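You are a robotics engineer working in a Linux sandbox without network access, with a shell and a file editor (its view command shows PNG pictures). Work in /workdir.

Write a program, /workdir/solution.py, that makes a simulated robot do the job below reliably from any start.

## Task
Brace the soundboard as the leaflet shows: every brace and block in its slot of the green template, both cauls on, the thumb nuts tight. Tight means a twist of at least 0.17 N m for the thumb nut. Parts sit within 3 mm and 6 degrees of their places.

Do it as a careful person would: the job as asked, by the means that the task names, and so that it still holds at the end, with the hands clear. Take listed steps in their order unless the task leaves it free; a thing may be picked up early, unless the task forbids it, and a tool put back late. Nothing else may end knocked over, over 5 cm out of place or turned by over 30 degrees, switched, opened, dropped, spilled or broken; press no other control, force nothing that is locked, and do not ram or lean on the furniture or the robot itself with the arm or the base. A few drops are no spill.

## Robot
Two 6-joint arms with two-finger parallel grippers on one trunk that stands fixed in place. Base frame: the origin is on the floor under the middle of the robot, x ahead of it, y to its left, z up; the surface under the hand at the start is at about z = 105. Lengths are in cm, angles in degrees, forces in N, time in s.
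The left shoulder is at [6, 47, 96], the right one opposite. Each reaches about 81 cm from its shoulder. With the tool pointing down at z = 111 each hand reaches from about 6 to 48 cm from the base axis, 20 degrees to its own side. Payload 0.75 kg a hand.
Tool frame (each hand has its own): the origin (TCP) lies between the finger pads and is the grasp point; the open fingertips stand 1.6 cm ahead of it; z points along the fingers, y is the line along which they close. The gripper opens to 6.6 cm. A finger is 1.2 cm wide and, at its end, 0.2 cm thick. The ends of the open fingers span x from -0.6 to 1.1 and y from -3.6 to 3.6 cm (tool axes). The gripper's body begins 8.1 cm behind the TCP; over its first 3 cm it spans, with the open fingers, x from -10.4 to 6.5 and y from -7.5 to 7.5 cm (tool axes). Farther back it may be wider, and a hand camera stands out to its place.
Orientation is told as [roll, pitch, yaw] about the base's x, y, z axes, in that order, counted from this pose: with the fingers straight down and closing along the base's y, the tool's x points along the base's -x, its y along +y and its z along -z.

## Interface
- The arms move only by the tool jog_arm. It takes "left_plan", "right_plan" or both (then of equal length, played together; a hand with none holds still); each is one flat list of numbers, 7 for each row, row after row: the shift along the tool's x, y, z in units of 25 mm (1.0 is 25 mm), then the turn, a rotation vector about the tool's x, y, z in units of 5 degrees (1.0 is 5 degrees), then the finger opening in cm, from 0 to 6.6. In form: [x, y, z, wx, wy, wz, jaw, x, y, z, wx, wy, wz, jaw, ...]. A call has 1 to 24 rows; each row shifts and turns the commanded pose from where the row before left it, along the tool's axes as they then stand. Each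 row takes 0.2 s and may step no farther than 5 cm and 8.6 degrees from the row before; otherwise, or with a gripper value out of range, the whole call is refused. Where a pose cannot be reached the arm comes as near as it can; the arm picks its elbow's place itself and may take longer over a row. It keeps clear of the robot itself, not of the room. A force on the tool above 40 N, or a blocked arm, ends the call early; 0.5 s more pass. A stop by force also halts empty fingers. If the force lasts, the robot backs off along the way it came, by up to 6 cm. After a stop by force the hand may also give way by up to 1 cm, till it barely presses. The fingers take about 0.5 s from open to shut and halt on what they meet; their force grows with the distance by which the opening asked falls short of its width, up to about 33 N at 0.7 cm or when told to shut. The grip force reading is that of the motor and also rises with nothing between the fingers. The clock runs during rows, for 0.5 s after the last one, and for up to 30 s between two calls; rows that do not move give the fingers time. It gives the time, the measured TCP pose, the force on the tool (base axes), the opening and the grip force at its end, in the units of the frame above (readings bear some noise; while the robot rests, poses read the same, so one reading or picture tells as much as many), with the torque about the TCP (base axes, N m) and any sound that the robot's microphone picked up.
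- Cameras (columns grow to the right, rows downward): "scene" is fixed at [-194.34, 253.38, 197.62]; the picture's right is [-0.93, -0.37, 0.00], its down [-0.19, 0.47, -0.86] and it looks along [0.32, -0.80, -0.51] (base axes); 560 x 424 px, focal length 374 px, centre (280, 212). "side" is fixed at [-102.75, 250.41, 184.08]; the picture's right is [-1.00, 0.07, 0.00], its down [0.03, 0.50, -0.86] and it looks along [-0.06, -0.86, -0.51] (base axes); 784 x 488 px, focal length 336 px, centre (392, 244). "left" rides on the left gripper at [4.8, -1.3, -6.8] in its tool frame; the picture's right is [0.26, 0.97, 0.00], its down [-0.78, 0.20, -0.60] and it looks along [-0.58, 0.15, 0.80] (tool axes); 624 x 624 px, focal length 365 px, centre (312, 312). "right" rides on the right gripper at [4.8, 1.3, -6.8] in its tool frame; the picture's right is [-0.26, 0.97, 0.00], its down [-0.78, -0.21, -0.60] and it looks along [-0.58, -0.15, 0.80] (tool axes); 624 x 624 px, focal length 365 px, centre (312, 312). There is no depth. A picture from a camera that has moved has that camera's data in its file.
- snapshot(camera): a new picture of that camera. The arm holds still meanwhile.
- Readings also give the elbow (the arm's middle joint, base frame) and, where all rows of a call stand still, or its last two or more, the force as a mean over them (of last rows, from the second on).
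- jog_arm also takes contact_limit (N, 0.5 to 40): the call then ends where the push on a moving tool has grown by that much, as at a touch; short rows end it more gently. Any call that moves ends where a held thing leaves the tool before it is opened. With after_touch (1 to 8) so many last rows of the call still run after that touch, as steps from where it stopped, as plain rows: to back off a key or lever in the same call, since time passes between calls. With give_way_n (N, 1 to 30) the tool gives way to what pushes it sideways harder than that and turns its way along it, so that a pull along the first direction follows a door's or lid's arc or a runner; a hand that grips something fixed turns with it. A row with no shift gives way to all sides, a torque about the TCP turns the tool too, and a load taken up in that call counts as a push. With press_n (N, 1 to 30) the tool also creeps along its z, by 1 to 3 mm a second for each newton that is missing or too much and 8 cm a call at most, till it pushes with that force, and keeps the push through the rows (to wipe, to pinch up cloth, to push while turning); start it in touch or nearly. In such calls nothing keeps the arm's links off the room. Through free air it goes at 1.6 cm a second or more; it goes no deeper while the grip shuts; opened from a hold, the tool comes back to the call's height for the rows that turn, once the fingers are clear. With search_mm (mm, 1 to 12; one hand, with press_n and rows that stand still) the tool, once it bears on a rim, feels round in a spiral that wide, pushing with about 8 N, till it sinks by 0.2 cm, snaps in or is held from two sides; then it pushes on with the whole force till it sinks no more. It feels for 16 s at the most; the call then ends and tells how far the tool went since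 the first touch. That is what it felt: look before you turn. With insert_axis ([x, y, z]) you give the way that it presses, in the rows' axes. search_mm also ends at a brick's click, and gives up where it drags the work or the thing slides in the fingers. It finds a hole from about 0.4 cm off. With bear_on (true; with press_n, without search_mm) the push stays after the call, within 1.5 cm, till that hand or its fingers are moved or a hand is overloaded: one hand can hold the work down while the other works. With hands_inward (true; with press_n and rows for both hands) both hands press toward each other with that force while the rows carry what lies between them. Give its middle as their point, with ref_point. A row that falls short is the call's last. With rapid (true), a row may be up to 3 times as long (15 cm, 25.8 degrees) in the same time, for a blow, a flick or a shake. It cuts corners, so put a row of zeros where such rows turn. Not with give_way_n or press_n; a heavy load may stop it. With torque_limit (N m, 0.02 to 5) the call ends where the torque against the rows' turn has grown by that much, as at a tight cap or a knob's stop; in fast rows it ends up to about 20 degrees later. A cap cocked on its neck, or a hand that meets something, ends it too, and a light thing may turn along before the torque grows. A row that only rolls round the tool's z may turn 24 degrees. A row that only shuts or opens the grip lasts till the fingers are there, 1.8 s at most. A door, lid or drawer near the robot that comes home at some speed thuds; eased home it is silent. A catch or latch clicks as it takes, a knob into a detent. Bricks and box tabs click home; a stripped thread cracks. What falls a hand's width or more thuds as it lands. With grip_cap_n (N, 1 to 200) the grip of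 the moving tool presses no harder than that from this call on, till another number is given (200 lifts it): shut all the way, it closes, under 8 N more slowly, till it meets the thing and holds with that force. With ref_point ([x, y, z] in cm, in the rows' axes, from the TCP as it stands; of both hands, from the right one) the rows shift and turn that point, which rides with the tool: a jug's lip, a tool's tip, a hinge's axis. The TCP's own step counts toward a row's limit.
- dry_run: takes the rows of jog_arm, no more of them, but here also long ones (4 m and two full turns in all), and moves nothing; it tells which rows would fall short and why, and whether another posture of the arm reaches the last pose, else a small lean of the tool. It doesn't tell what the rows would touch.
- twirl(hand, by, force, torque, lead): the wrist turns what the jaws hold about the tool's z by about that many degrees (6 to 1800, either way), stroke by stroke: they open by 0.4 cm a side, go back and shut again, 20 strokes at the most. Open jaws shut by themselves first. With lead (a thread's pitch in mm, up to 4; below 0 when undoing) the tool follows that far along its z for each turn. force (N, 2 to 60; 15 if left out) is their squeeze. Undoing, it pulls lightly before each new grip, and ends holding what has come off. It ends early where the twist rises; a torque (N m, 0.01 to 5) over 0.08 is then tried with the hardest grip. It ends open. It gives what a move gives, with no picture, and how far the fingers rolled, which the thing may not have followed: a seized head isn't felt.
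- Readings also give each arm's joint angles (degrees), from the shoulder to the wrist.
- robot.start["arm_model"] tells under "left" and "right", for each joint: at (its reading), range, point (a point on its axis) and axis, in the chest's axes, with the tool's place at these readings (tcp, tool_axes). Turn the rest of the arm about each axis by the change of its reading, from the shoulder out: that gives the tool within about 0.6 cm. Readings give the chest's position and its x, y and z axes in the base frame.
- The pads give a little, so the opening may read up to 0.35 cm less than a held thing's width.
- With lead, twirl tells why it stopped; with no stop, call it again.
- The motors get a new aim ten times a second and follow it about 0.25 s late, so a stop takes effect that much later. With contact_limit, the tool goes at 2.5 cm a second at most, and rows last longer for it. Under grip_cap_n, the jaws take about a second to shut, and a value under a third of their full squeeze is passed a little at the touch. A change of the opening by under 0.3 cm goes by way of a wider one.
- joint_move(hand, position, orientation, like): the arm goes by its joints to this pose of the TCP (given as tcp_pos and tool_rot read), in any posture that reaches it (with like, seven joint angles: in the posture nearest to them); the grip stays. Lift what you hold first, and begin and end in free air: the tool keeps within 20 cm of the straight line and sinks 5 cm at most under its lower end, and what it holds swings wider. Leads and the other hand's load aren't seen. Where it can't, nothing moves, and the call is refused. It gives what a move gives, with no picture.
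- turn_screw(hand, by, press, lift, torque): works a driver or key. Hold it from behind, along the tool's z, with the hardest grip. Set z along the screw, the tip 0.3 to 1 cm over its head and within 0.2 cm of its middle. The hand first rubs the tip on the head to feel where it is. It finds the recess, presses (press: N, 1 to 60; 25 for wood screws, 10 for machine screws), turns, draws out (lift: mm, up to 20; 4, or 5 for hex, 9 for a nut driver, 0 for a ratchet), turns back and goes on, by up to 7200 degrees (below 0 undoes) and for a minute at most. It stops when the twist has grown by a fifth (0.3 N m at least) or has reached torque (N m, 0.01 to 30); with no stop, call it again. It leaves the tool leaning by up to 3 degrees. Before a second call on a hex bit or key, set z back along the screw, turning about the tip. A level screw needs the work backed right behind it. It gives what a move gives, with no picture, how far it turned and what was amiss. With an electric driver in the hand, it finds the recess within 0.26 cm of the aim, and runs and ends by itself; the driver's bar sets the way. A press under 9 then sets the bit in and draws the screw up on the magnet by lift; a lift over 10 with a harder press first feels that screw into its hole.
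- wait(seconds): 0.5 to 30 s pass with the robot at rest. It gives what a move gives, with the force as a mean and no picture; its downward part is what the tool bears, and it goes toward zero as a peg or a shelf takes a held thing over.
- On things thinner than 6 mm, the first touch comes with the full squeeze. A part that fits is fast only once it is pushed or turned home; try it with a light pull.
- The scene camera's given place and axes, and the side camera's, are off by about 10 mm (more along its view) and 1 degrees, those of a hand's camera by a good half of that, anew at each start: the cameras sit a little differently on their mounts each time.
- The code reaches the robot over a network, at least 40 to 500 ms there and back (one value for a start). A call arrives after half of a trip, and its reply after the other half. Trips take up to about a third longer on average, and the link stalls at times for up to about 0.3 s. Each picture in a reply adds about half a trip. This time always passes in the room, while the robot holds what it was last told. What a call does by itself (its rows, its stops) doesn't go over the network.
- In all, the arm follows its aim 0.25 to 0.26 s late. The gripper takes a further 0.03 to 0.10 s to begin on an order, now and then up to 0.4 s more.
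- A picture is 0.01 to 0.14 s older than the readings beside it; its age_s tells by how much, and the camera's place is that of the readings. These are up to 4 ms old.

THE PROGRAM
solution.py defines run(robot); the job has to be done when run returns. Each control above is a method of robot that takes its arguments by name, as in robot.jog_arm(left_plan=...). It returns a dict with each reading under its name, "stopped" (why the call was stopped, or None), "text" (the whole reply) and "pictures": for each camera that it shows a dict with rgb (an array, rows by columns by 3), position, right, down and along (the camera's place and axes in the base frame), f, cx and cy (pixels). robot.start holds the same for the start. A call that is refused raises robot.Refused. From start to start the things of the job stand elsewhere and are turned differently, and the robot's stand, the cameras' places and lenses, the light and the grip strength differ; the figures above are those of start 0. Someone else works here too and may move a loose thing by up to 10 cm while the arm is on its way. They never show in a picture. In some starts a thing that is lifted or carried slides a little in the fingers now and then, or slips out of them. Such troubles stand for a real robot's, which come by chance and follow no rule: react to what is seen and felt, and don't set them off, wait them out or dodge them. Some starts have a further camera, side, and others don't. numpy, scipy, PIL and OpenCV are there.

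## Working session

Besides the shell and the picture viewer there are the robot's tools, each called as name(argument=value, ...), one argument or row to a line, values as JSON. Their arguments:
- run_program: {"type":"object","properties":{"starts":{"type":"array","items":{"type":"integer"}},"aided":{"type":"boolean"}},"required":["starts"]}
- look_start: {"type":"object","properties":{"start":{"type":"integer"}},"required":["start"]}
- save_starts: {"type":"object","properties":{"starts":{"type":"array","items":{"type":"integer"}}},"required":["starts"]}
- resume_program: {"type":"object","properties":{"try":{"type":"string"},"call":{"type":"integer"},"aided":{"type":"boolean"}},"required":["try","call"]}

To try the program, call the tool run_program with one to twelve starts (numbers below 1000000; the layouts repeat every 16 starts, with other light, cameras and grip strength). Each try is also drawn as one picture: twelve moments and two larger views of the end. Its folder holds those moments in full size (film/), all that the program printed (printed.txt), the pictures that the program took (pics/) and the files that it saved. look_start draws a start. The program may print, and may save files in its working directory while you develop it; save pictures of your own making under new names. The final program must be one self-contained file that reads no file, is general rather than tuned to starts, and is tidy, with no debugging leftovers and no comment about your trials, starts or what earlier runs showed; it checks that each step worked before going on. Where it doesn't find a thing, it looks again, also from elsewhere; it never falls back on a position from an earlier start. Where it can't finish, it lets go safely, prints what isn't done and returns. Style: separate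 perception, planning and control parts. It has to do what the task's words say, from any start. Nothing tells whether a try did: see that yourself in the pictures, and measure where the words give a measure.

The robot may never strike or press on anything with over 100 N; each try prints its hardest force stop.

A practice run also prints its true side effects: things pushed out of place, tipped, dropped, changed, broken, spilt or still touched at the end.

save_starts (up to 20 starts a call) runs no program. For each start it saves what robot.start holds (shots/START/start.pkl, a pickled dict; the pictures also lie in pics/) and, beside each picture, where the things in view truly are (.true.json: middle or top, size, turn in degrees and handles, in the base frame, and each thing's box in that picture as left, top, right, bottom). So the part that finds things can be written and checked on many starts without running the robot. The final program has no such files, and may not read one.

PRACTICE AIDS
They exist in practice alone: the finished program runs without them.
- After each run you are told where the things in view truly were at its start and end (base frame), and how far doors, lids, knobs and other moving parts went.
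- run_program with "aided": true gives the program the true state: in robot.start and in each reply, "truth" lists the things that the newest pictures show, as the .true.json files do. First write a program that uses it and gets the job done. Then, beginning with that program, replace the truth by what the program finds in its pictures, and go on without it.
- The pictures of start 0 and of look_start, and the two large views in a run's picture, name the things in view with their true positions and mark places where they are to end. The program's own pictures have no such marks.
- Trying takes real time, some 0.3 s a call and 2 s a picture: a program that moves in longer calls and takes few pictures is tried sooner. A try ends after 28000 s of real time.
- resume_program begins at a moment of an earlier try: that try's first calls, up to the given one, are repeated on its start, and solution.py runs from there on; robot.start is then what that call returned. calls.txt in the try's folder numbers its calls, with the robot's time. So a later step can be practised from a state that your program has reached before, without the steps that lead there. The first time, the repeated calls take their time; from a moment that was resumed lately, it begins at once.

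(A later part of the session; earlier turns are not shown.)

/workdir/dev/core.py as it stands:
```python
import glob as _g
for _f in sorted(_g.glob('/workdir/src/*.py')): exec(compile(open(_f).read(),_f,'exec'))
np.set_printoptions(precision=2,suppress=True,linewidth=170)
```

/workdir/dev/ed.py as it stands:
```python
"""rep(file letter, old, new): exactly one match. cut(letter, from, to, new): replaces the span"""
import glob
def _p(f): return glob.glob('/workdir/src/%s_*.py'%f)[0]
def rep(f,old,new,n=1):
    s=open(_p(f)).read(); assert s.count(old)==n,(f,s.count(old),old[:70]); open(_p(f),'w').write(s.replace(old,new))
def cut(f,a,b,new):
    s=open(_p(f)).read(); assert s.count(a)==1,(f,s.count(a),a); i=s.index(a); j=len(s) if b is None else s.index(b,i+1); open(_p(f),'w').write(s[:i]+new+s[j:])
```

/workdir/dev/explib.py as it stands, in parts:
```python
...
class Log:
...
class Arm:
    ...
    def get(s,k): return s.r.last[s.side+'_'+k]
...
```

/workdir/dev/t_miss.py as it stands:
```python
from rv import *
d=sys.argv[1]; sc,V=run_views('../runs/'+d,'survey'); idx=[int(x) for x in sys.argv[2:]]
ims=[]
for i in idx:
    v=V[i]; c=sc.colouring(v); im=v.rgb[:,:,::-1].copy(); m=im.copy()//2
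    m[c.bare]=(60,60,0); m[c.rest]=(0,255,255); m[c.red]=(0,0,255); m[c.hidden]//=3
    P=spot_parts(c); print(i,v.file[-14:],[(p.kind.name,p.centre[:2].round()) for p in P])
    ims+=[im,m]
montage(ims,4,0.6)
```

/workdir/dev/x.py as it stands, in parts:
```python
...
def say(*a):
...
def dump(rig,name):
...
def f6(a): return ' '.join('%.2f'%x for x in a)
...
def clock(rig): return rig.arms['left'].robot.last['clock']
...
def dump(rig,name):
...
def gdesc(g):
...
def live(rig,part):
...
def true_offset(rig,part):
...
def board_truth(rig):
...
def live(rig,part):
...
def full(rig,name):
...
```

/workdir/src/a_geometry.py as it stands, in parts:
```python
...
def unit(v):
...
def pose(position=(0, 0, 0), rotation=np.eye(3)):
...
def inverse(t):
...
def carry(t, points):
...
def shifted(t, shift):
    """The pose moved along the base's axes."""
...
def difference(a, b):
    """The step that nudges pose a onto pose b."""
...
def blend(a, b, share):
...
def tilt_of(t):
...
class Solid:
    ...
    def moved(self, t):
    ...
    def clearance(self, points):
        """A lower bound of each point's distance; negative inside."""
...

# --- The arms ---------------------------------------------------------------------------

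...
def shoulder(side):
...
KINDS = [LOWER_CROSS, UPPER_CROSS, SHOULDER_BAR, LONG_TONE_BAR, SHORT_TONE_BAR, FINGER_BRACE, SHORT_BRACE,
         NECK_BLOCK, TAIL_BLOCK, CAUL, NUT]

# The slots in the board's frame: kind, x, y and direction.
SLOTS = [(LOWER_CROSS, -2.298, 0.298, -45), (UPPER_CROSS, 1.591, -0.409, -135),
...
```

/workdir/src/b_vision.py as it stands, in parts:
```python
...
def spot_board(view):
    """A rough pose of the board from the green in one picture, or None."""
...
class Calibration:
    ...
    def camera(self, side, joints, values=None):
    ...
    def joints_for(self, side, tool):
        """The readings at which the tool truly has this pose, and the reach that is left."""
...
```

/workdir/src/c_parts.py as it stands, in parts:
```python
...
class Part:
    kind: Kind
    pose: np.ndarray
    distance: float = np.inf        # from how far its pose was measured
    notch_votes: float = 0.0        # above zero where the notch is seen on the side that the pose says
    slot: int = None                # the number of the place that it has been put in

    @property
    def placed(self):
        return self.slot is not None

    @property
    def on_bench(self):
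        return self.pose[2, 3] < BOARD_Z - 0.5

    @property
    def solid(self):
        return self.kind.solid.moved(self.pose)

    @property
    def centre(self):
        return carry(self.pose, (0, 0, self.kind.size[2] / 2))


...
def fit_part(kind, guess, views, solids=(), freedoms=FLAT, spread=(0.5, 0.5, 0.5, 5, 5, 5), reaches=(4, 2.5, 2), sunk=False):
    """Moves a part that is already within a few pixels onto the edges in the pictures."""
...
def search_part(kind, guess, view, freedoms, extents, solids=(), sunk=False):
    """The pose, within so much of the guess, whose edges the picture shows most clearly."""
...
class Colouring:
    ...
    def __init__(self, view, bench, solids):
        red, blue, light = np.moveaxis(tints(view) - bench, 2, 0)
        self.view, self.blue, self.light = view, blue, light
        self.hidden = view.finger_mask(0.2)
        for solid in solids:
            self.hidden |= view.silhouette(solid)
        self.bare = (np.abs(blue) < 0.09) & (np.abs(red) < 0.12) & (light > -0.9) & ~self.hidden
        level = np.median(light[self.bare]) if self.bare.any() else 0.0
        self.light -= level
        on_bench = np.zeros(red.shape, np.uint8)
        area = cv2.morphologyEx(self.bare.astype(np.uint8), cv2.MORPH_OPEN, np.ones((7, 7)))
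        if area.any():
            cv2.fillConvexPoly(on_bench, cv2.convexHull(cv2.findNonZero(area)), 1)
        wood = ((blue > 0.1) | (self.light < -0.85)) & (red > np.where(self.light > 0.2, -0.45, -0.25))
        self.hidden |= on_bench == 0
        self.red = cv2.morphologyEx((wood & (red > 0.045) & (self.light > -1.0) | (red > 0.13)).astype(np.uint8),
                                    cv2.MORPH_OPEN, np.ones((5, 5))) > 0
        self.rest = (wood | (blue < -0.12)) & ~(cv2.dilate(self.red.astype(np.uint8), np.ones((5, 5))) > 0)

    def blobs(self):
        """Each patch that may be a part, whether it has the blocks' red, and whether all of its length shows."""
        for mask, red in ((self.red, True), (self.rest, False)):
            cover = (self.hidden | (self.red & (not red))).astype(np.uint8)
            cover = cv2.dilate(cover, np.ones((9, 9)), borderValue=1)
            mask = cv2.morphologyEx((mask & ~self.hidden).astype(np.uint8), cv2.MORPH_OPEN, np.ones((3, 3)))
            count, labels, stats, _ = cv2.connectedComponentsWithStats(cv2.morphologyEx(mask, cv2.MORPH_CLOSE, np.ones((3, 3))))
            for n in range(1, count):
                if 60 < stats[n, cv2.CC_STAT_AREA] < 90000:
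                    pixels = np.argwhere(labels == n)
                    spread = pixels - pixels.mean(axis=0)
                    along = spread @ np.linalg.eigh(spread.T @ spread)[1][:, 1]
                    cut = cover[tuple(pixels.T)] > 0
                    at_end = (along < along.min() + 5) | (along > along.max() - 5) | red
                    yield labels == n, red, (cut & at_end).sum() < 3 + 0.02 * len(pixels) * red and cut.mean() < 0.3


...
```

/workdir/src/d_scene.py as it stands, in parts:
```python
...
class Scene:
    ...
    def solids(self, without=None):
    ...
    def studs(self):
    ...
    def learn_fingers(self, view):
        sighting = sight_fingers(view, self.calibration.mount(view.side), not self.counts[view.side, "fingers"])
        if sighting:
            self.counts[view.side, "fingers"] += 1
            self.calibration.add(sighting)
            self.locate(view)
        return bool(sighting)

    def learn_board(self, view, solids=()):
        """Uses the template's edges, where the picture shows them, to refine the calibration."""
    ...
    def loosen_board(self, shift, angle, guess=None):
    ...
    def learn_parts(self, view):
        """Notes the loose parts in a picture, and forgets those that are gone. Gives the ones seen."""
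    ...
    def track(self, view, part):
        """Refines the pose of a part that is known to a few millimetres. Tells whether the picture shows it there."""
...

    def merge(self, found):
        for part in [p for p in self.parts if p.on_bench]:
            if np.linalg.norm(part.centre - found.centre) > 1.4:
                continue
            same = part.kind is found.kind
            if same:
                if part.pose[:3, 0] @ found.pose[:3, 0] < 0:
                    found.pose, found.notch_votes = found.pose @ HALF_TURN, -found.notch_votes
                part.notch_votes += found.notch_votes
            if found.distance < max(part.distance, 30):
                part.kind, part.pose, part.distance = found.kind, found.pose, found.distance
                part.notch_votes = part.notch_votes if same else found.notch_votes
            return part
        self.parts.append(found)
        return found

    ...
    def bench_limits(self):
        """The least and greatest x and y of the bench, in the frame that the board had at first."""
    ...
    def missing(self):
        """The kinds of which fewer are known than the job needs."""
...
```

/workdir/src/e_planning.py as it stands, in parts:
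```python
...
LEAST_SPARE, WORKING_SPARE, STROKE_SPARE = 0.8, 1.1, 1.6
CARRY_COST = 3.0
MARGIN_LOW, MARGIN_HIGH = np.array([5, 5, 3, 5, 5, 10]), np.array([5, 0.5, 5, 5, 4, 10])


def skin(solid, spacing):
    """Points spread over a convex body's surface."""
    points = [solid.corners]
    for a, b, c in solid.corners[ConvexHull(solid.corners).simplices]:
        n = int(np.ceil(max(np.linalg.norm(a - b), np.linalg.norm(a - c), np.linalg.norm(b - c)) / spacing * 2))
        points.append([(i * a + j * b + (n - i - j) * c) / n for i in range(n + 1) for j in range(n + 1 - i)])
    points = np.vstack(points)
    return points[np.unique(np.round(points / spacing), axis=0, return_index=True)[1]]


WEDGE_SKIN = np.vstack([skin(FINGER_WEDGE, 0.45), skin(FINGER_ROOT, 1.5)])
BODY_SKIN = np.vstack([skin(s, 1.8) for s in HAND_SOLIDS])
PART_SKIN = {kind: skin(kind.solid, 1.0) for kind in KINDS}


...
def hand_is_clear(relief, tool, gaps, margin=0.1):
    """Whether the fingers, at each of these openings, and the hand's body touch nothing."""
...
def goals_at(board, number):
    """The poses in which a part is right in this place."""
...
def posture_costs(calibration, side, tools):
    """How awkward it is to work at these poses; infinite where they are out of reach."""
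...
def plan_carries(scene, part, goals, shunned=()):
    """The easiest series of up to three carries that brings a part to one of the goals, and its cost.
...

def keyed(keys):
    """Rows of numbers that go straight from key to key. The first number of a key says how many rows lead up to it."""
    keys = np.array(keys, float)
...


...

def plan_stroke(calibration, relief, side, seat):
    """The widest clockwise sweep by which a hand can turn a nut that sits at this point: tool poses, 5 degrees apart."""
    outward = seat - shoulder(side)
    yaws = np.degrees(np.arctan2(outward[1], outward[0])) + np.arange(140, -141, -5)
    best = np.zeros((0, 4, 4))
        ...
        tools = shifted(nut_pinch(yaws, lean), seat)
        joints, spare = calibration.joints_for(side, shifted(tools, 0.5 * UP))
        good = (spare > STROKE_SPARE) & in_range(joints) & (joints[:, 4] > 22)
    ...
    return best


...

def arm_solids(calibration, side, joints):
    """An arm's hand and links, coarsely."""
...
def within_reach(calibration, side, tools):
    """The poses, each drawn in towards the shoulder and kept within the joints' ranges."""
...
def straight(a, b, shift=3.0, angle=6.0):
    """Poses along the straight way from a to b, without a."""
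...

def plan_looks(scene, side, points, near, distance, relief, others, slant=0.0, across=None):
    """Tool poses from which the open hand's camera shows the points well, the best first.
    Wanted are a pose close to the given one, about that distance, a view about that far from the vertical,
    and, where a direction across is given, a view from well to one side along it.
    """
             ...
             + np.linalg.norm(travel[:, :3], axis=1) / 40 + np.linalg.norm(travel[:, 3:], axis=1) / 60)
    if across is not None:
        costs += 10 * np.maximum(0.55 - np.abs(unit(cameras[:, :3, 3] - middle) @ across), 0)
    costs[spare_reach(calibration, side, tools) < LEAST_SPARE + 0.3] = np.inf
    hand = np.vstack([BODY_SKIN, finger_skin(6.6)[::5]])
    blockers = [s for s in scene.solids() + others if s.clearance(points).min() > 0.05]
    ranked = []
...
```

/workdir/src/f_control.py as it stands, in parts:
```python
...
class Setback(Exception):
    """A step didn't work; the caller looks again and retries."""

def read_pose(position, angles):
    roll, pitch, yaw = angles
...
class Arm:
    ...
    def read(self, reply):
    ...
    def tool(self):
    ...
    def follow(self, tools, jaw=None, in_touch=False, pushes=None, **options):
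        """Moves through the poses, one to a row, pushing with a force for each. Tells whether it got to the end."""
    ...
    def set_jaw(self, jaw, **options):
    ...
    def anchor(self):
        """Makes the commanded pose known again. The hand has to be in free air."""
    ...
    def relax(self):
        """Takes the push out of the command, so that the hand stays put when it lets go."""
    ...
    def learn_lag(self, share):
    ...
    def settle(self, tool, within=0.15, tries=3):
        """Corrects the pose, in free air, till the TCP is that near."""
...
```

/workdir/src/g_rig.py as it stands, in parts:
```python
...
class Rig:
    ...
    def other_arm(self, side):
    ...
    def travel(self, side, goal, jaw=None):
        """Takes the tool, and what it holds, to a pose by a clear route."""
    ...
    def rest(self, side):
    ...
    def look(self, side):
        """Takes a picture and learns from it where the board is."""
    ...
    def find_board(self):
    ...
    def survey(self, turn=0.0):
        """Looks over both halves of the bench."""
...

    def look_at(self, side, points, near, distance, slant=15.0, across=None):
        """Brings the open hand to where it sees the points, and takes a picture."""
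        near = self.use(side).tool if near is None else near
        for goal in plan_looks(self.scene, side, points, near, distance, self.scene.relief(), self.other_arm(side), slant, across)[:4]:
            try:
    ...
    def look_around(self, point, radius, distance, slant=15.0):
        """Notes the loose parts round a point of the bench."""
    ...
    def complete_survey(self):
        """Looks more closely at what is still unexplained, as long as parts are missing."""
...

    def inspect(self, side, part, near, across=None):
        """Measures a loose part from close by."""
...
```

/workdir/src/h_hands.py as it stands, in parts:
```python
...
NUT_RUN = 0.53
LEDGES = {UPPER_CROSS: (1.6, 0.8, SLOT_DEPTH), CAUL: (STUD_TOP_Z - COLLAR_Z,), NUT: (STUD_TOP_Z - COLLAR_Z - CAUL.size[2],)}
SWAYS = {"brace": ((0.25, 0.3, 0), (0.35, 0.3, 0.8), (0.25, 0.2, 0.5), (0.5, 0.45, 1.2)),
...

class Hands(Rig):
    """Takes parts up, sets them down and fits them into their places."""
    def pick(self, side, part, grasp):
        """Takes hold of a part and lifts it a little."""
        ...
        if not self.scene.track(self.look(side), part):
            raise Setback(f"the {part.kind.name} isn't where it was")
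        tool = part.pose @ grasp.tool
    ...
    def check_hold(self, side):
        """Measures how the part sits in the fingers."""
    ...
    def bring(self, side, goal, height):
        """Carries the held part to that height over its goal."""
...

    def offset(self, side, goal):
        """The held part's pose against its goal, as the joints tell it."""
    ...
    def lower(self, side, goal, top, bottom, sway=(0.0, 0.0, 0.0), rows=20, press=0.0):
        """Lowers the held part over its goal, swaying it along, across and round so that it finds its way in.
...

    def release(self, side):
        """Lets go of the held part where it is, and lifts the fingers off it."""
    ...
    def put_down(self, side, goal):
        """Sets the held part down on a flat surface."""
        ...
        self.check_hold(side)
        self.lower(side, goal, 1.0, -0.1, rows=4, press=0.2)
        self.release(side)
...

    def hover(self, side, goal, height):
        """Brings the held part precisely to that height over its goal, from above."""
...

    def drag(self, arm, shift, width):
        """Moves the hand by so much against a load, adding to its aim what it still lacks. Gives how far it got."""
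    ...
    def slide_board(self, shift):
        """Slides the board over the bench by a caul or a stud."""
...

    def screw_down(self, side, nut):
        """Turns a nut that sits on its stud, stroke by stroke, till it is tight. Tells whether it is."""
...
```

View /workdir/tmp/a.png

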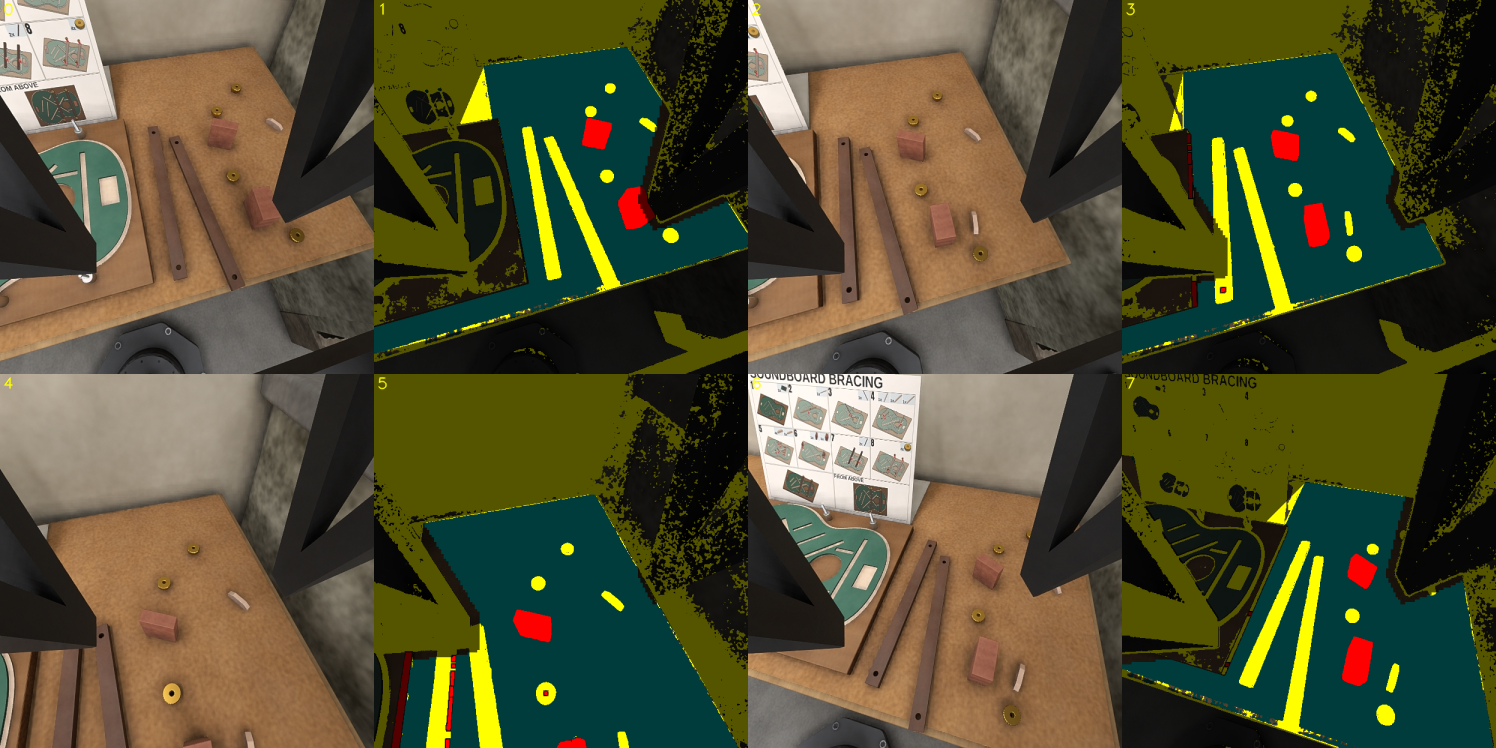

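```bash
cd /workdir && cp -r src tmp/src_ctx3
cd dev && cat > /tmp/e.py <<'E'
from ed import *
# --- colouring: the bench's edge hides nothing
rep('c','''        self.hidden |= on_bench == 0
''','''        self.covered = self.hidden.copy()
        self.hidden |= cv2.erode(on_bench, np.ones((7, 7))) == 0
''')
rep('c','cover = (self.hidden | (self.red & (not red))).astype(np.uint8)','cover = (self.covered | (self.red & (not red))).astype(np.uint8)')
rep('d','''            return part
        self.parts.append(found)
''','''            return part
        self.parts = [p for p in self.parts if p.solid.clearance(carry(found.pose, PART_SKIN[found.kind])).min() > -0.2] + [found]
''')
rep('d','''        if sighting:
            self.counts[view.side, "board"] += 1
''','''        say('  board', sighting and f6(difference(inverse(self.board) @ view.camera, sighting.camera)), 'rough' * rough)
        if sighting:
            self.counts[view.side, "board"] += 1
''')
rep('d','''    def merge(self, found):''','''    def misfit_in_place(self, views, part):
        """How far from home the pictures show a placed part's worst end; infinite where they don't show it well."""
        kind, length, sunk = part.kind, part.kind.size[0], part.slot < len(SLOTS)
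        others = self.solids(part) + self.studs() * (kind is not NUT)
        swing, play = np.degrees(1 / length), 0.04 if kind.family != "caul" else 0.08
        found = search_part(kind, part.pose, views[0], (0, 2, 4), (0.2, 0.5, 0.4 * swing), others, sunk)
        fit = fit_part(kind, shifted(found, 0), views, others, range(6), (0.15, play, 0.3, 0.7, 0.6 * swing, 2 * play * swing), sunk=sunk)
        if not fit:
            return np.inf
        step = np.abs(difference(part.pose, fit.pose))
        rise, doubt = (x[2] + x[4] / swing / 2 for x in (step, fit.errors))
        say('  inplace', len(views), f6(difference(part.pose, fit.pose)), 'rise %.2f doubt %.2f a %.2f' % (rise, doubt, fit.agreement))
        return max(rise, step[:2].max() - 0.15) if fit.agreement > 0.55 and doubt < 0.3 else np.inf

    def merge(self, found):''')
rep('d','shifted(found, 0), views','found, views')
# skins are needed by the scene now
cut('e','def skin(solid, spacing):','WEDGE_SKIN =','')
rep('e','PART_SKIN = {kind: skin(kind.solid, 1.0) for kind in KINDS}\n','')
rep('e','[5, 0.5, 5, 5, 4, 10])\n\n\nWEDGE','[5, 0.5, 5, 5, 4, 10])\nWEDGE')
rep('a','''# --- The arms ---''','''def skin(solid, spacing):
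    """Points spread over a convex body's surface."""
    points = [solid.corners]
    for a, b, c in solid.corners[ConvexHull(solid.corners).simplices]:
        n = int(np.ceil(max(np.linalg.norm(a - b), np.linalg.norm(a - c), np.linalg.norm(b - c)) / spacing * 2))
        points.append([(i * a + j * b + (n - i - j) * c) / n for i in range(n + 1) for j in range(n + 1 - i)])
    points = np.vstack(points)
    return points[np.unique(np.round(points / spacing), axis=0, return_index=True)[1]]


# --- The arms ---''')
rep('a','''         NECK_BLOCK, TAIL_BLOCK, CAUL, NUT]
''','''         NECK_BLOCK, TAIL_BLOCK, CAUL, NUT]
PART_SKIN = {kind: skin(kind.solid, 1.0) for kind in KINDS}
''')
cut('e','def keyed(keys):','def plan_stroke','''def touch_way(top, ledge):
    """Poses and pushes, in a place's frame, that set a part down on a ledge."""
    heights = np.r_[np.linspace(top, ledge - 0.1, 4), np.full(3, ledge - 0.1)]
    return pose(heights[:, None] * UP), np.array([0, 0, 0, 0, 1.5, 3.5, 3.5])[:, None] * -UP


def sway_way(ledge, along, across, twist, friction):
    """Poses and pushes that lower a part onto a ledge, swaying it along, across and round so that it finds its way in."""
    swing = np.vstack([np.sin(2 * np.pi * np.arange(1, 21)[:, None] / (9, 4, 6.5)), np.zeros((3, 3))])
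    depth = np.r_[np.linspace(-0.05, 0.4, 20), 0.55, 0.6, 0.6]
    if friction < 0:
        return pose(np.c_[swing[:, :2] * (along, across), ledge - depth], rot(2, twist * swing[:, 2])), swing * 0
    down = ARM_STIFFNESS * np.maximum(depth - 0.1, 0)
    poses = pose(np.c_[swing[:, :2] * (along, across), ledge - np.minimum(depth, 0.1)], rot(2, twist * swing[:, 2]))
    return poses, np.c_[friction * np.minimum(down, 2)[:, None] * swing[:, :2], -down]


def circling_way(height, down, sideways, twist):
    """Poses and pushes that press a part down while pushing it round in circles, which eases it past friction."""
    beat = 2 * np.pi * np.arange(1, 17) / 8
    size = np.r_[0.3, 0.7, np.ones(11), 0.6, 0, 0]
    poses = pose(UP * height, rot(2, twist * size * np.cos(beat)))
    return poses, np.c_[sideways * size * np.cos(beat), sideways * size * np.sin(beat), np.full(16, -down)]


''')
rep('e','CARRY_COST = 3.0\n','CARRY_COST = 3.0\nARM_STIFFNESS = 7.0     # upward, in N for a cm\n')
rep('e','slant=0.0, across=None):','slant=0.0, sides=()):')
rep('e','and, where a direction across is given, a view from well to one side along it.','and, where directions are given, a view from well to one of those sides.')
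rep('e','''    if across is not None:
        costs += 10 * np.maximum(0.55 - np.abs(unit(cameras[:, :3, 3] - middle) @ across), 0)''','''    if len(sides):
        costs += 10 * np.maximum(0.55 - (unit(cameras[:, :3, 3] - middle) @ np.transpose(sides)).max(axis=1), 0)''')
rep('e','[s for s in scene.solids() + others if','[s for s in scene.solids() + others + [BOARD_SOLID.moved(scene.board)] if')
rep('e','''def arm_solids(''','''def best_stroke(scene, nut, board):
    """The arm that turns a nut by the widest stroke, with the board at this pose, and that stroke."""
    seat = PLACES[nut][1][:3, 3]
    shift = board[:3, 3] - scene.board[:3, 3]
    relief = scene.relief(next((p for p in scene.parts if p.slot == nut), None))
    strokes = {side: plan_stroke(scene.calibration, relief, side, carry(scene.board, seat), shift) for side in SIDES}
    return max(strokes.items(), key=lambda item: len(item[1]))


def board_berths(scene):
    """Poses to which the board can be slid sideways over free bench, the nearest first."""
    low, high = scene.bench_limits()
    loose = [carry(p.pose, PART_SKIN[p.kind]) for p in scene.parts if p.on_bench]
    berths = []
    for s in (1, -1):
        for distance in range(3, 46, 3):
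            board = shifted(scene.board, s * distance * scene.home[:3, 1])
            sideways = carry(inverse(scene.home) @ board, BOARD_SOLID.corners)[:, 1]
            if (sideways.min() < low[1] + 3 or sideways.max() > high[1] - 1
                    or any(BOARD_SOLID.moved(board).clearance(points).min() < 2.5 for points in loose)):
                break
            berths.append((distance, board))
    return [board for _, board in sorted(berths, key=lambda berth: berth[0])]


def arm_solids(''')
rep('e','def plan_stroke(calibration, relief, side, seat):\n    """The widest clockwise sweep by which a hand can turn a nut that sits at this point: tool poses, 5 degrees apart."""\n    outward = seat - shoulder(side)',
 'def plan_stroke(calibration, relief, side, seat, shift):\n    """The widest clockwise sweep by which a hand can turn a nut once its seat is shifted so: tool poses, 5 degrees apart."""\n    outward = seat + shift - shoulder(side)')
rep('e','calibration.joints_for(side, shifted(tools, 0.5 * UP))','calibration.joints_for(side, shifted(tools, shift + 0.5 * UP))')
rep('g','distance, slant=15.0, across=None):\n        """Brings','distance, slant=15.0, sides=()):\n        """Brings')
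rep('g','self.other_arm(side), slant, across)[:4]','self.other_arm(side), slant, sides)[:4]')
cut('g','    def inspect(self, side, part',None,'''    def search(self, point):
        """Looks for missing parts: round a point first, then wherever the bench is unexplained, then all over it."""
        for radius, distance, slant in ((13, 32, 10), (16, 42, 30)):
            if self.scene.missing():
                self.look_around(point, radius, distance, slant)
        self.complete_survey()
        if self.scene.missing():
            self.scene.bare[:] = 0
            self.survey(15.0)
            self.complete_survey()

    def inspect(self, side, part, near, sides=()):
        """Measures a loose part from close by."""
        length = part.kind.size[0]
        points = carry(part.pose, part.kind.solid.corners * (1 + 1.5 / length, 1, 1))
        view = self.look_at(side, points, near, max(20, 1.15 * length), 35 if sides else 15, sides)
        if part.on_bench and part in self.scene.learn_parts(view):
            return
        if part not in self.scene.parts or not self.scene.track(view, part):
            raise Lost(part)

    def sight_board_anew(self, side):
        """Measures where the board is, after it may have been moved."""
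        for distance, slant in ((30, 15), (24, 35), (40, 25), (45, 10)):
            before = self.scene.counts[side, "board"]
            view = self.look_at(side, carry(self.scene.board, TEMPLATE_RIM[::20] * 0.8 + TEMPLATE_Z * UP), None, distance, slant)
            if self.scene.counts[side, "board"] > before:
                return
            self.scene.loosen_board(3.0, 6.0, spot_board(view) if distance > 30 else None)
            if self.scene.learn_board(view, self.other_arm(side)):
                return
        raise Setback("the board isn't to be seen")
''')
rep('f','''def read_pose(''','''class Lost(Setback):
    """A part isn't where it was thought to be."""

    def __init__(self, part):
        super().__init__(f"the {part.kind.name} isn't where it was")
        self.part = part


def read_pose(''')
rep('h','''            raise Setback(f"the {part.kind.name} isn't where it was")''','''            raise Lost(part)''')
cut('h','LEDGES = ','class Hands','''LEDGES = {UPPER_CROSS: LOWER_CROSS.size[2], CAUL: STUD_TOP_Z - COLLAR_Z, NUT: STUD_TOP_Z - COLLAR_Z - CAUL.size[2]}
SWAYS = {"brace": ((0.25, 0.3, 0), (0.35, 0.3, 0.8), (0.25, 0.2, 0.5), (0.5, 0.45, 1.2)),
         "block": ((0.25, 0.25, 0), (0.35, 0.35, 1.5), (0.2, 0.2, 1), (0.5, 0.5, 2.5)),
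         "caul": ((0.25, 0.25, 0), (0.35, 0.3, 0.6), (0.2, 0.2, 0.4), (0.55, 0.4, 1)),
         "nut": ((0.15, 0.15, 0), (0.22, 0.22, 0), (0.12, 0.12, 0), (0.3, 0.3, 0))}
PRESSES = ((3.5, 1.0, 0.5), (6, 1.8, 1.0), (8, 2.2, 1.5))
NUT_GAP, NUT_OPENING = 2.38, 3.8
TIGHT = 0.36     # the twist that is read, in N m, of which friction in the joints makes up to a third


''')
cut('h','    def offset(self, side, goal):','    def release(','''    def work(self, side, goal, way):
        """Takes the held part along a way of poses and pushes in its goal's frame. Gives the height at which it ends."""
        arm, hold, (poses, pushes) = self.arms[side], self.loads[side].hold, way
        if not arm.follow(goal @ poses @ inverse(hold), in_touch=True, pushes=pushes @ goal[:3, :3].T):
            raise Setback(arm.stopped)
        say('   work%d' % len(poses), f6(difference(goal, arm.tool @ hold)), arm.force, live(self, self.loads[side].part))
        return difference(goal, arm.tool @ hold)[2]

''')
rep('h','self.lower(side, goal, 1.0, -0.1, rows=4, press=0.2)','self.work(side, goal, touch_way(0.9, 0.0))')
cut('h','    def hover(self','    def drag(self','''    def set_aside(self, side):
        """Sets the held part down at the handiest free place."""
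        load, relief = self.loads[side], self.scene.relief(self.loads[side].part)
        rests = np.concatenate([places(self.scene, relief, load.part.kind) for places in (places_on_bench, places_on_template)])
        tools = rests @ inverse(load.hold)
        costs = posture_costs(self.calibration, side, tools) + np.linalg.norm(difference(self.arms[side].tool, tools), axis=1) / 30
        for n in np.argsort(costs)[:100]:
            if np.isfinite(costs[n]) and hand_is_clear(relief, tools[n], (load.grasp.width + 0.4, load.grasp.opening)):
                return self.put_down(side, rests[n])
        raise Setback(f"no room to set the {load.part.kind.name} down")

    def hover(self, side, goal, height):
        """Brings the held part precisely to that height over its goal, from above."""
        arm, held = self.arms[side], inverse(self.loads[side].hold)
        for _ in range(3):
            arm.follow([shifted(goal, UP * (height + h)) @ held for h in (0.5, 0.25, 0)])
            arm.learn_lag(0.5)
            miss = difference(shifted(goal, UP * height), arm.tool @ self.loads[side].hold)
            say('   hover', f6(miss))
            if np.linalg.norm(miss[:2]) < 0.25:
                break

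    def feel_height(self, side, goal, ledge):
        """Touches the held part down beside its slot, to learn exactly how far it stands out of the fingers."""
        load = self.loads[side]
        aside = goal @ pose((0.6 * bool(load.part.kind.notch), 0.6, 0))
        self.arms[side].follow([shifted(aside, UP * (ledge + 0.9)) @ inverse(load.hold)])
        error = self.work(side, aside, touch_way(ledge + 0.6, ledge)) - ledge
        if abs(error) < 0.4:
            load.hold = shifted(load.hold, -error * load.hold[:3, 2])

    def press_home(self, side, goal, height, home):
        """Works a part that has found its way in down to that height. Tells whether it got there."""
        for press in PRESSES:
            while True:
                before, height = height, self.work(side, goal, circling_way(max(height - 0.6, home - 0.1), *press))
                if height < home:
                    return True
                if height > before - 0.15:
                    break
        return False

    def seat(self, side, place):
        """Fits the held part into a place, given in the board's frame. Tells whether it felt it go home."""
        kind = self.loads[side].part.kind
        ledge, slotted = LEDGES.get(kind, SLOT_DEPTH), kind.family in ("brace", "block")
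        home = 0.05 if slotted else 0.2 + NUT_RUN * (kind is NUT)
        for sway in SWAYS[kind.family]:
            self.bring(side, self.scene.board @ place, ledge + 1.2)
            self.check_hold(side)
            goal = self.scene.board @ place
            self.scene.loosen_board(0.05, 0.12)
            if slotted:
                self.feel_height(side, goal, ledge)
            for friction in np.random.default_rng().permutation([-1, 0, 0.4]):
                self.hover(side, goal, ledge + 0.2)
                say('   sway', sway, friction)
                height = self.work(side, goal, sway_way(ledge, *sway, friction))
                if height < ledge - (0.12 if ledge == SLOT_DEPTH else 0.3):
                    if height < home - 0.05 or self.press_home(side, goal, height, home):
                        return True
                    break
        return False

''')
cut('h','    def screw_down(',None,'''    def move_board(self, goal):
        """Slides the board to a point of the bench, in stages."""
        for _ in range(8):
            lack = goal - self.scene.board[:3, 3]
            if np.linalg.norm(lack) < 1.3:
                return True
            self.slide_board(lack / np.ceil(np.linalg.norm(lack) / 11))
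        return False

    def centre_on(self, side, nut):
        """Measures where a nut is, from between the open fingers, in case the board has crept."""
        before = nut.pose
        if not self.scene.track(self.look(side), nut):
            raise Setback("the thumb nut isn't on its stud")
        return nut.pose[:3, 3] - before[:3, 3]

    def grip_nut(self, arm, tools):
        """Swings the open hand back along a stroke and shuts it on the nut."""
        at = np.linalg.norm(difference(arm.tool, tools)[:, 3:], axis=1).argmin()
        arm.follow(list(tools[at:0:-3]) + [tools[0]], NUT_OPENING, rapid=True)
        arm.anchor()
        arm.settle(tools[0], 0.15, 2)
        arm.set_jaw(0.0)
        if abs(arm.gap - NUT_GAP) > 0.25:
            arm.set_jaw(NUT_OPENING)
            raise Setback("the fingers missed the thumb nut")

    def prove_tight(self, arm, tools):
        """Turns the gripped nut on in small steps. Tells whether the twist rose to that of a tight nut."""
        for share in np.arange(0.7, min(6, len(tools) - 1), 0.7):
            arm.follow([blend(tools[int(share)], tools[int(share) + 1], share % 1)], in_touch=True)
            say('   proof %.1f' % (5 * share), arm.torque, arm.force, '%.1f' % np.linalg.norm(difference(tools[0], arm.tool)[3:]), arm.gap)
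            if arm.torque[2] > TIGHT:
                return True
        return False

    def screw_down(self, nut):
        """Turns a nut that sits on its stud, stroke by stroke, till it is tight. Tells whether it is."""
        side, stroke = best_stroke(self.scene, nut.slot, self.scene.board)
        if len(stroke) < 4:
            raise Setback("no room to turn the thumb nut")
        arm, seat = self.use(side), (self.scene.board @ PLACES[nut.slot][1])[:3, 3]
        stroke, middle = shifted(stroke, -seat), len(stroke) // 2
        say(' screw', nut.slot, side, 5 * len(stroke) - 5, 'lean %.0f' % (180 - tilt_of(stroke[0])), 't', clock(self))
        self.travel(side, shifted(stroke[middle], nut.pose[:3, 3] + 2.5 * UP), NUT_OPENING)
        self.centre_on(side, nut)
        arm.follow([shifted(stroke[middle], nut.pose[:3, 3] + h * UP) for h in (1.6, 0.8, 0)])
        turned, free = 0.0, True
        for count in itertools.count(1):
            tools = shifted(stroke, nut.pose[:3, 3])
            self.grip_nut(arm, tools)
            nut.tight = not free and self.prove_tight(arm, tools)
            if not nut.tight:
                at = np.linalg.norm(difference(arm.tool, tools)[:, 3:], axis=1).argmin()
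                shares = np.linspace(at, len(tools) - 1.001, int((len(tools) - at) / 1.6) + 2)[1:]
                free = arm.follow([blend(tools[int(n)], tools[int(n) + 1], n % 1) for n in shares], in_touch=True, torque_limit=0.15)
                free &= arm.torque[2] < 0.22
            at = np.linalg.norm(difference(arm.tool, tools)[:, 3:], axis=1).argmin()
            turned += 5 * at
            nut.pose = shifted(nut.pose, -UP * min(5 * at / 4000, nut.pose[2, 3] - seat[2]))
            say('  stroke', turned, free, f6(carry(arm.tool, (PAD_X, 0, 1.1)) - carry(tools[at], (PAD_X, 0, 1.1))), arm.torque[2], arm.gap, live(self, nut), board_truth(self))
            arm.relax()
            arm.set_jaw(NUT_OPENING)
            if nut.tight or turned > 3200 or count > 200:
                break
            if count % 5 == 0:
                self.scene.loosen_board(0.1, 0.3)
                self.centre_on(side, nut)
        arm.follow(straight(arm.tool, shifted(arm.tool, 3 * UP), 1.0))
        self.scene.loosen_board(0.2, 0.5)
        return nut.tight
''')
rep('c','''    slot: int = None                # the number of the place that it has been put in
''','''    slot: int = None                # the number of the place that it has been put in
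    tight: bool = False
''')
E
python /tmp/e.py && cat > ../src/i_job.py <<'E'


# ======================================================================================
# The job
# ======================================================================================

SLOT_PLACES, CAUL_PLACES, NUT_PLACES = ([n for n, (kind, _) in enumerate(PLACES) if kind.family in families]
                                        for families in (("brace", "block"), ("caul",), ("nut",)))
GOOD_STROKE = 11     # poses, 5 degrees apart


class Job(Hands):
    """Works through the leaflet, looking again and retrying where a step fails."""

    def attempt(self, step, *arguments, tries=4):
        """Repeats a step till it reports success, tidying up after each setback. Tells whether it succeeded."""
        trouble = None
        for _ in range(tries):
            try:
                if trouble:
                    self.recover(trouble)
                trouble = None
                if step(*arguments):
                    return True
            except Setback as setback:
                say('SETBACK', setback, clock(self))
                trouble = setback
        if trouble:
            self.recover(trouble)
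        return False

    def back_off(self, side):
        """Lifts a hand clear of what is under it. Gives the part that has slipped out of it, if one has."""
        arm, load = self.arms[side], self.loads[side]
        slipped = load and arm.gap < load.grasp.width - 0.45 and load.part
        if load:
            load.part.pose = arm.tool @ load.hold
        if slipped:
            self.loads[side] = None
        if arm.tool[2, 3] < 92:
            if not self.loads[side]:
                arm.relax()
                arm.set_jaw(min(6.6, max(arm.jaw, arm.gap + 1.0)))
            arm.follow(straight(arm.tool, within_reach(self.calibration, side, shifted(arm.tool, 4 * UP)), 1.0))
        arm.anchor()
        return slipped

    def recover(self, trouble):
        """Gets the hands free and the knowledge of the scene right again."""
        lost = [part for part in map(self.back_off, SIDES) if part] + ([trouble.part] if isinstance(trouble, Lost) else [])
        self.scene.parts = [p for p in self.scene.parts if p not in lost]
        for side in SIDES:
            if self.loads[side]:
                self.set_aside(side)
        for part in lost:
            self.search(part.centre * (1, 1, 0) + TABLE_Z * UP)
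        if not lost:
            self.scene.loosen_board(0.3, 1.0)
            self.sight_board_anew(min(SIDES, key=self.at_rest))

    def occupant(self, number):
        return next((p for p in self.scene.parts if p.slot == number), None)

    def choose(self, number, shunned):
        """The loose part that is easiest to bring to a place, and the carries that do it."""
        kind, goals = PLACES[number][0], goals_at(self.scene.board, number)
        if not any(p.kind is kind and not p.placed for p in self.scene.parts):
            self.search(carry(self.scene.home, (0, 35 if kind.family == "brace" else -35, TABLE_Z)))
        plans = [(*plan_carries(self.scene, p, goals, shunned), p) for p in self.scene.parts if p.kind is kind and not p.placed]
        carries, _, part = min(plans, key=lambda plan: plan[1], default=(None, None, None))
        if carries is None:
            raise Setback(f"no {kind.name} is in reach")
        return part, carries

    def find_notch(self, side, part):
        """Turns a cross brace's frame towards its notch."""
        for _ in range(3):
            if abs(part.notch_votes) < 0.8:
                self.inspect(side, part, None, [part.pose[:3, 1], -part.pose[:3, 1]] * (part.kind is UPPER_CROSS))
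        say('  votes %.2f' % part.notch_votes)
        if part.notch_votes < 0:
            part.pose, part.notch_votes = part.pose @ HALF_TURN, -part.notch_votes

    def advance(self, number, shunned):
        """Makes one carry towards filling a place. Tells whether the place is now filled."""
        part, carries = self.choose(number, shunned)
        side = carries[0].side
        self.use(side)
        self.inspect(side, part, part.pose @ carries[0].grasp.tool)
        if part.kind.notch:
            self.find_notch(side, part)
        carries, _ = plan_carries(self.scene, part, goals_at(self.scene.board, number), shunned)
        if carries is None or part.kind is not PLACES[number][0]:
            raise Setback(f"the {part.kind.name} can't be brought to its place")
        first = carries[0]
        say(' carry', part.kind.name, f6(part.centre), '>'.join(c.side[0] + gdesc(c.grasp) for c in carries), 't', clock(self))
        self.use(first.side)
        shunned.append((first.side, first.grasp))
        place = inverse(self.scene.board) @ first.goal
        self.pick(first.side, part, first.grasp)
        if len(carries) > 1:
            self.put_down(first.side, first.goal)
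            shunned.clear()
            return False
        if not self.seat(first.side, place):
            raise Setback(f"the {part.kind.name} didn't go into its place")
        self.release(first.side)
        part.slot, part.pose = number, shifted(self.scene.board @ place, UP * NUT_RUN * (part.kind is NUT))
        return self.confirm(first.side, part)

    def confirm(self, side, part):
        """Looks, from both sides if need be, whether a part is at home in its place. If not, it counts as loose again."""
        views, sides = [], [part.pose[:3, 1], -part.pose[:3, 1]]
        for limit in (0.16, 0.22):
            views.append(self.look_at(side, part.solid.corners, None, max(16, 0.9 * part.kind.size[0]), 38, sides))
            misfit = self.scene.misfit_in_place(views, part)
            say('  confirm %.2f' % misfit, 'TRUE', true_offset(self, part))
            if misfit < limit + 0.1 * (part.slot not in SLOT_PLACES):
                return True
            sides = [min(sides, key=lambda s: s @ views[0].camera[:3, 3] - s @ part.centre)]
        part.slot, part.pose = None, shifted(part.pose, 0.15 * UP)
        return False

    def fill(self, number):
        """Puts the right part into a place, unless it is there."""
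        return bool(self.occupant(number)) or self.attempt(self.advance, number, [], tries=9)

    def draw_board(self):
        """Draws the board nearer, as far as it rests safely on the bench, so that the arms reach all its places."""
        pull = np.clip(-self.scene.bench_limits()[0][0] - FOOT_X - 1.7, 0, 5.6)
        return self.move_board(carry(self.scene.home, (-pull, 0, 0)))

    def return_board(self):
        """Slides the board back to just short of where it was, clear of the leaflet."""
        return self.move_board(carry(self.scene.home, (-2.4, 0, 0)))

    def berth_for(self, number):
        """Slides the board sideways, if a stud is too far from both arms for a good stroke."""
        best = len(best_stroke(self.scene, number, self.scene.board)[1]), None
        for board in board_berths(self.scene) if best[0] < GOOD_STROKE else []:
            best = max(best, (len(best_stroke(self.scene, number, board)[1]), board), key=lambda option: option[0])
            if best[0] > GOOD_STROKE + 2:
                break
        return best[1] is None or self.move_board(best[1][:3, 3])

    def fasten(self, number):
        """Puts a nut on a stud and tightens it."""
        self.attempt(self.berth_for, number, tries=2)
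        return self.fill(number) and self.attempt(lambda: self.screw_down(self.occupant(number)))

    def take_stock(self):
        self.find_board()
        self.survey()
        self.complete_survey()
        return True

    def brace(self):
        """Does the job, step by step."""
        self.take_stock()
        dump(self, 'survey')
        self.attempt(self.draw_board)
        dump(self, 'drawn')
        self.assemble()

    def assemble(self):
        for number in SLOT_PLACES + CAUL_PLACES:
            if not self.occupant(number):
                if not self.fill(number):
                    return
                dump(self, 'p%d' % number)
        for number in sorted(NUT_PLACES, key=lambda n: PLACES[n][1][0, 3]):
            if not (self.occupant(number) and self.occupant(number).tight):
                self.fasten(number)
                dump(self, 'p%d' % number)
        self.attempt(self.return_board)
        for side in SIDES:
            self.rest(side)
E
cat > ../solution.py <<'E'
import sys; sys.path.insert(0,'/workdir/dev')
exec(open('/workdir/dev/core.py').read()); exec(open('/workdir/dev/x.py').read())
def run(robot):
    r=Log(robot); rig=Job(r)
    try: rig.brace()
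    except Setback as e: say('FATAL',e)
    print('end',clock(rig),sorted(p.slot for p in rig.scene.parts if p.placed),sum(p.tight for p in rig.scene.parts))
E
python lint.py u; python t_miss.py 023_start9 8 9 16; ls ../runs/021_start12; python t_miss.py 021_start12 8 9 10 11
```

```text
unused ['wrap', 'tilt_of', 'height_at', 'at', 'misfit', 'edges', 'edges', 'seen', 'misfit', 'circle', 'misfit', 'footprint', 'corner_first', 'lap_joint', 'value', 'find_board', 'survey', 'complete_survey', 'play', 'screw_down', 'fill', 'draw_board']
ok
8 /032_right.png [('tail block', array([ 57., -34.])), ('caul', array([ 48., -20.])), ('thumb nut', array([ 48., -34.]))]
9 /034_right.png [('neck block', array([ 40., -35.])), ('tail block', array([ 57., -34.])), ('caul', array([ 48., -20.])), ('thumb nut', array([ 34., -41.])), ('short brace', array([ 40., -42.])), ('thumb nut', array([ 48., -34.])), ('short brace', array([ 59., -48.])), ('thumb nut', array([ 65., -36.])), ('thumb nut', array([ 72., -43.]))]
16 /054_right.png [('neck block', array([ 40., -35.])), ('tail block', array([ 57., -34.])), ('thumb nut', array([ 34., -41.])), ('short brace', array([ 40., -42.])), ('caul', array([ 48., -20.])), ('thumb nut', array([ 48., -34.])), ('thumb nut', array([ 65., -36.]))]
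calls.txt
drawn.pkl
fail.pkl
film
film.png
log.pkl
notes.txt
p0.pkl
pics
printed.txt
solution.py
survey.pkl
8 /033_right.png [('neck block', array([ 35., -57.])), ('tail block', array([ 74., -39.])), ('caul', array([ 48., -34.])), ('caul', array([ 51., -29.])), ('short brace', array([ 38., -49.])), ('thumb nut', array([ 47., -39.])), ('thumb nut', array([ 57., -45.])), ('thumb nut', array([ 74., -29.]))]
9 /036_right.png [('neck block', array([ 35., -57.])), ('tail block', array([ 74., -39.])), ('caul', array([ 48., -34.])), ('short brace', array([ 38., -49.])), ('thumb nut', array([ 47., -39.])), ('thumb nut', array([ 57., -45.])), ('short brace', array([ 58., -57.]))]
10 /039_right.png [('neck block', array([ 35., -57.])), ('tail block', array([ 74., -39.])), ('short brace', array([ 38., -49.])), ('short brace', array([ 58., -57.]))]
11 /041_right.png [('tail block', array([ 74., -39.])), ('thumb nut', array([ 47., -39.])), ('thumb nut', array([ 57., -45.])), ('short brace', array([ 58., -57.]))]Traceback (most recent call last):
  File "/tmp/e.py", line 1, in <module>
    from ed import *
ModuleNotFoundError: No module named 'ed'
```

```bash
cd /workdir/dev && export PYTHONPATH=/workdir/dev && python /tmp/e.py && python lint.py u; python t_miss.py 023_start9 8 9 16;  python t_miss.py 021_start12 8 9 10 11
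```

```text
Traceback (most recent call last):
  File "/workdir/dev/lint.py", line 3, in <module>
    os.chdir('/workdir/tmp'); g=runpy.run_path('/workdir/solution.py'); seen=set(); used=set(); attrs=set()
                                ~~~~~~~~~~~~~~^^^^^^^^^^^^^^^^^^^^^^^^
  File "/workdir/solution.py", line 2, in <module>
    exec(open('/workdir/dev/core.py').read()); exec(open('/workdir/dev/x.py').read())
    ~~~~^^^^^^^^^^^^^^^^^^^^^^^^^^^^^^^^^^^^^
  File "<string>", line 2, in <module>
  File "/workdir/src/a_geometry.py", line 10, in <module>
    import cv2
ModuleNotFoundError: No module named 'cv2'
Traceback (most recent call last):
  File "/workdir/dev/t_miss.py", line 1, in <module>
    from rv import *
  File "/workdir/dev/rv.py", line 2, in <module>
    from off import *
  File "/workdir/dev/off.py", line 2, in <module>
    from logs import *
  File "/workdir/dev/logs.py", line 1, in <module>
    import pickle, numpy as np, cv2, glob, os
ModuleNotFoundError: No module named 'cv2'
Traceback (most recent call last):
  File "/workdir/dev/t_miss.py", line 1, in <module>
    from rv import *
  File "/workdir/dev/rv.py", line 2, in <module>
    from off import *
  File "/workdir/dev/off.py", line 2, in <module>
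    from logs import *
  File "/workdir/dev/logs.py", line 1, in <module>
    import pickle, numpy as np, cv2, glob, os
ModuleNotFoundError: No module named 'cv2'
```

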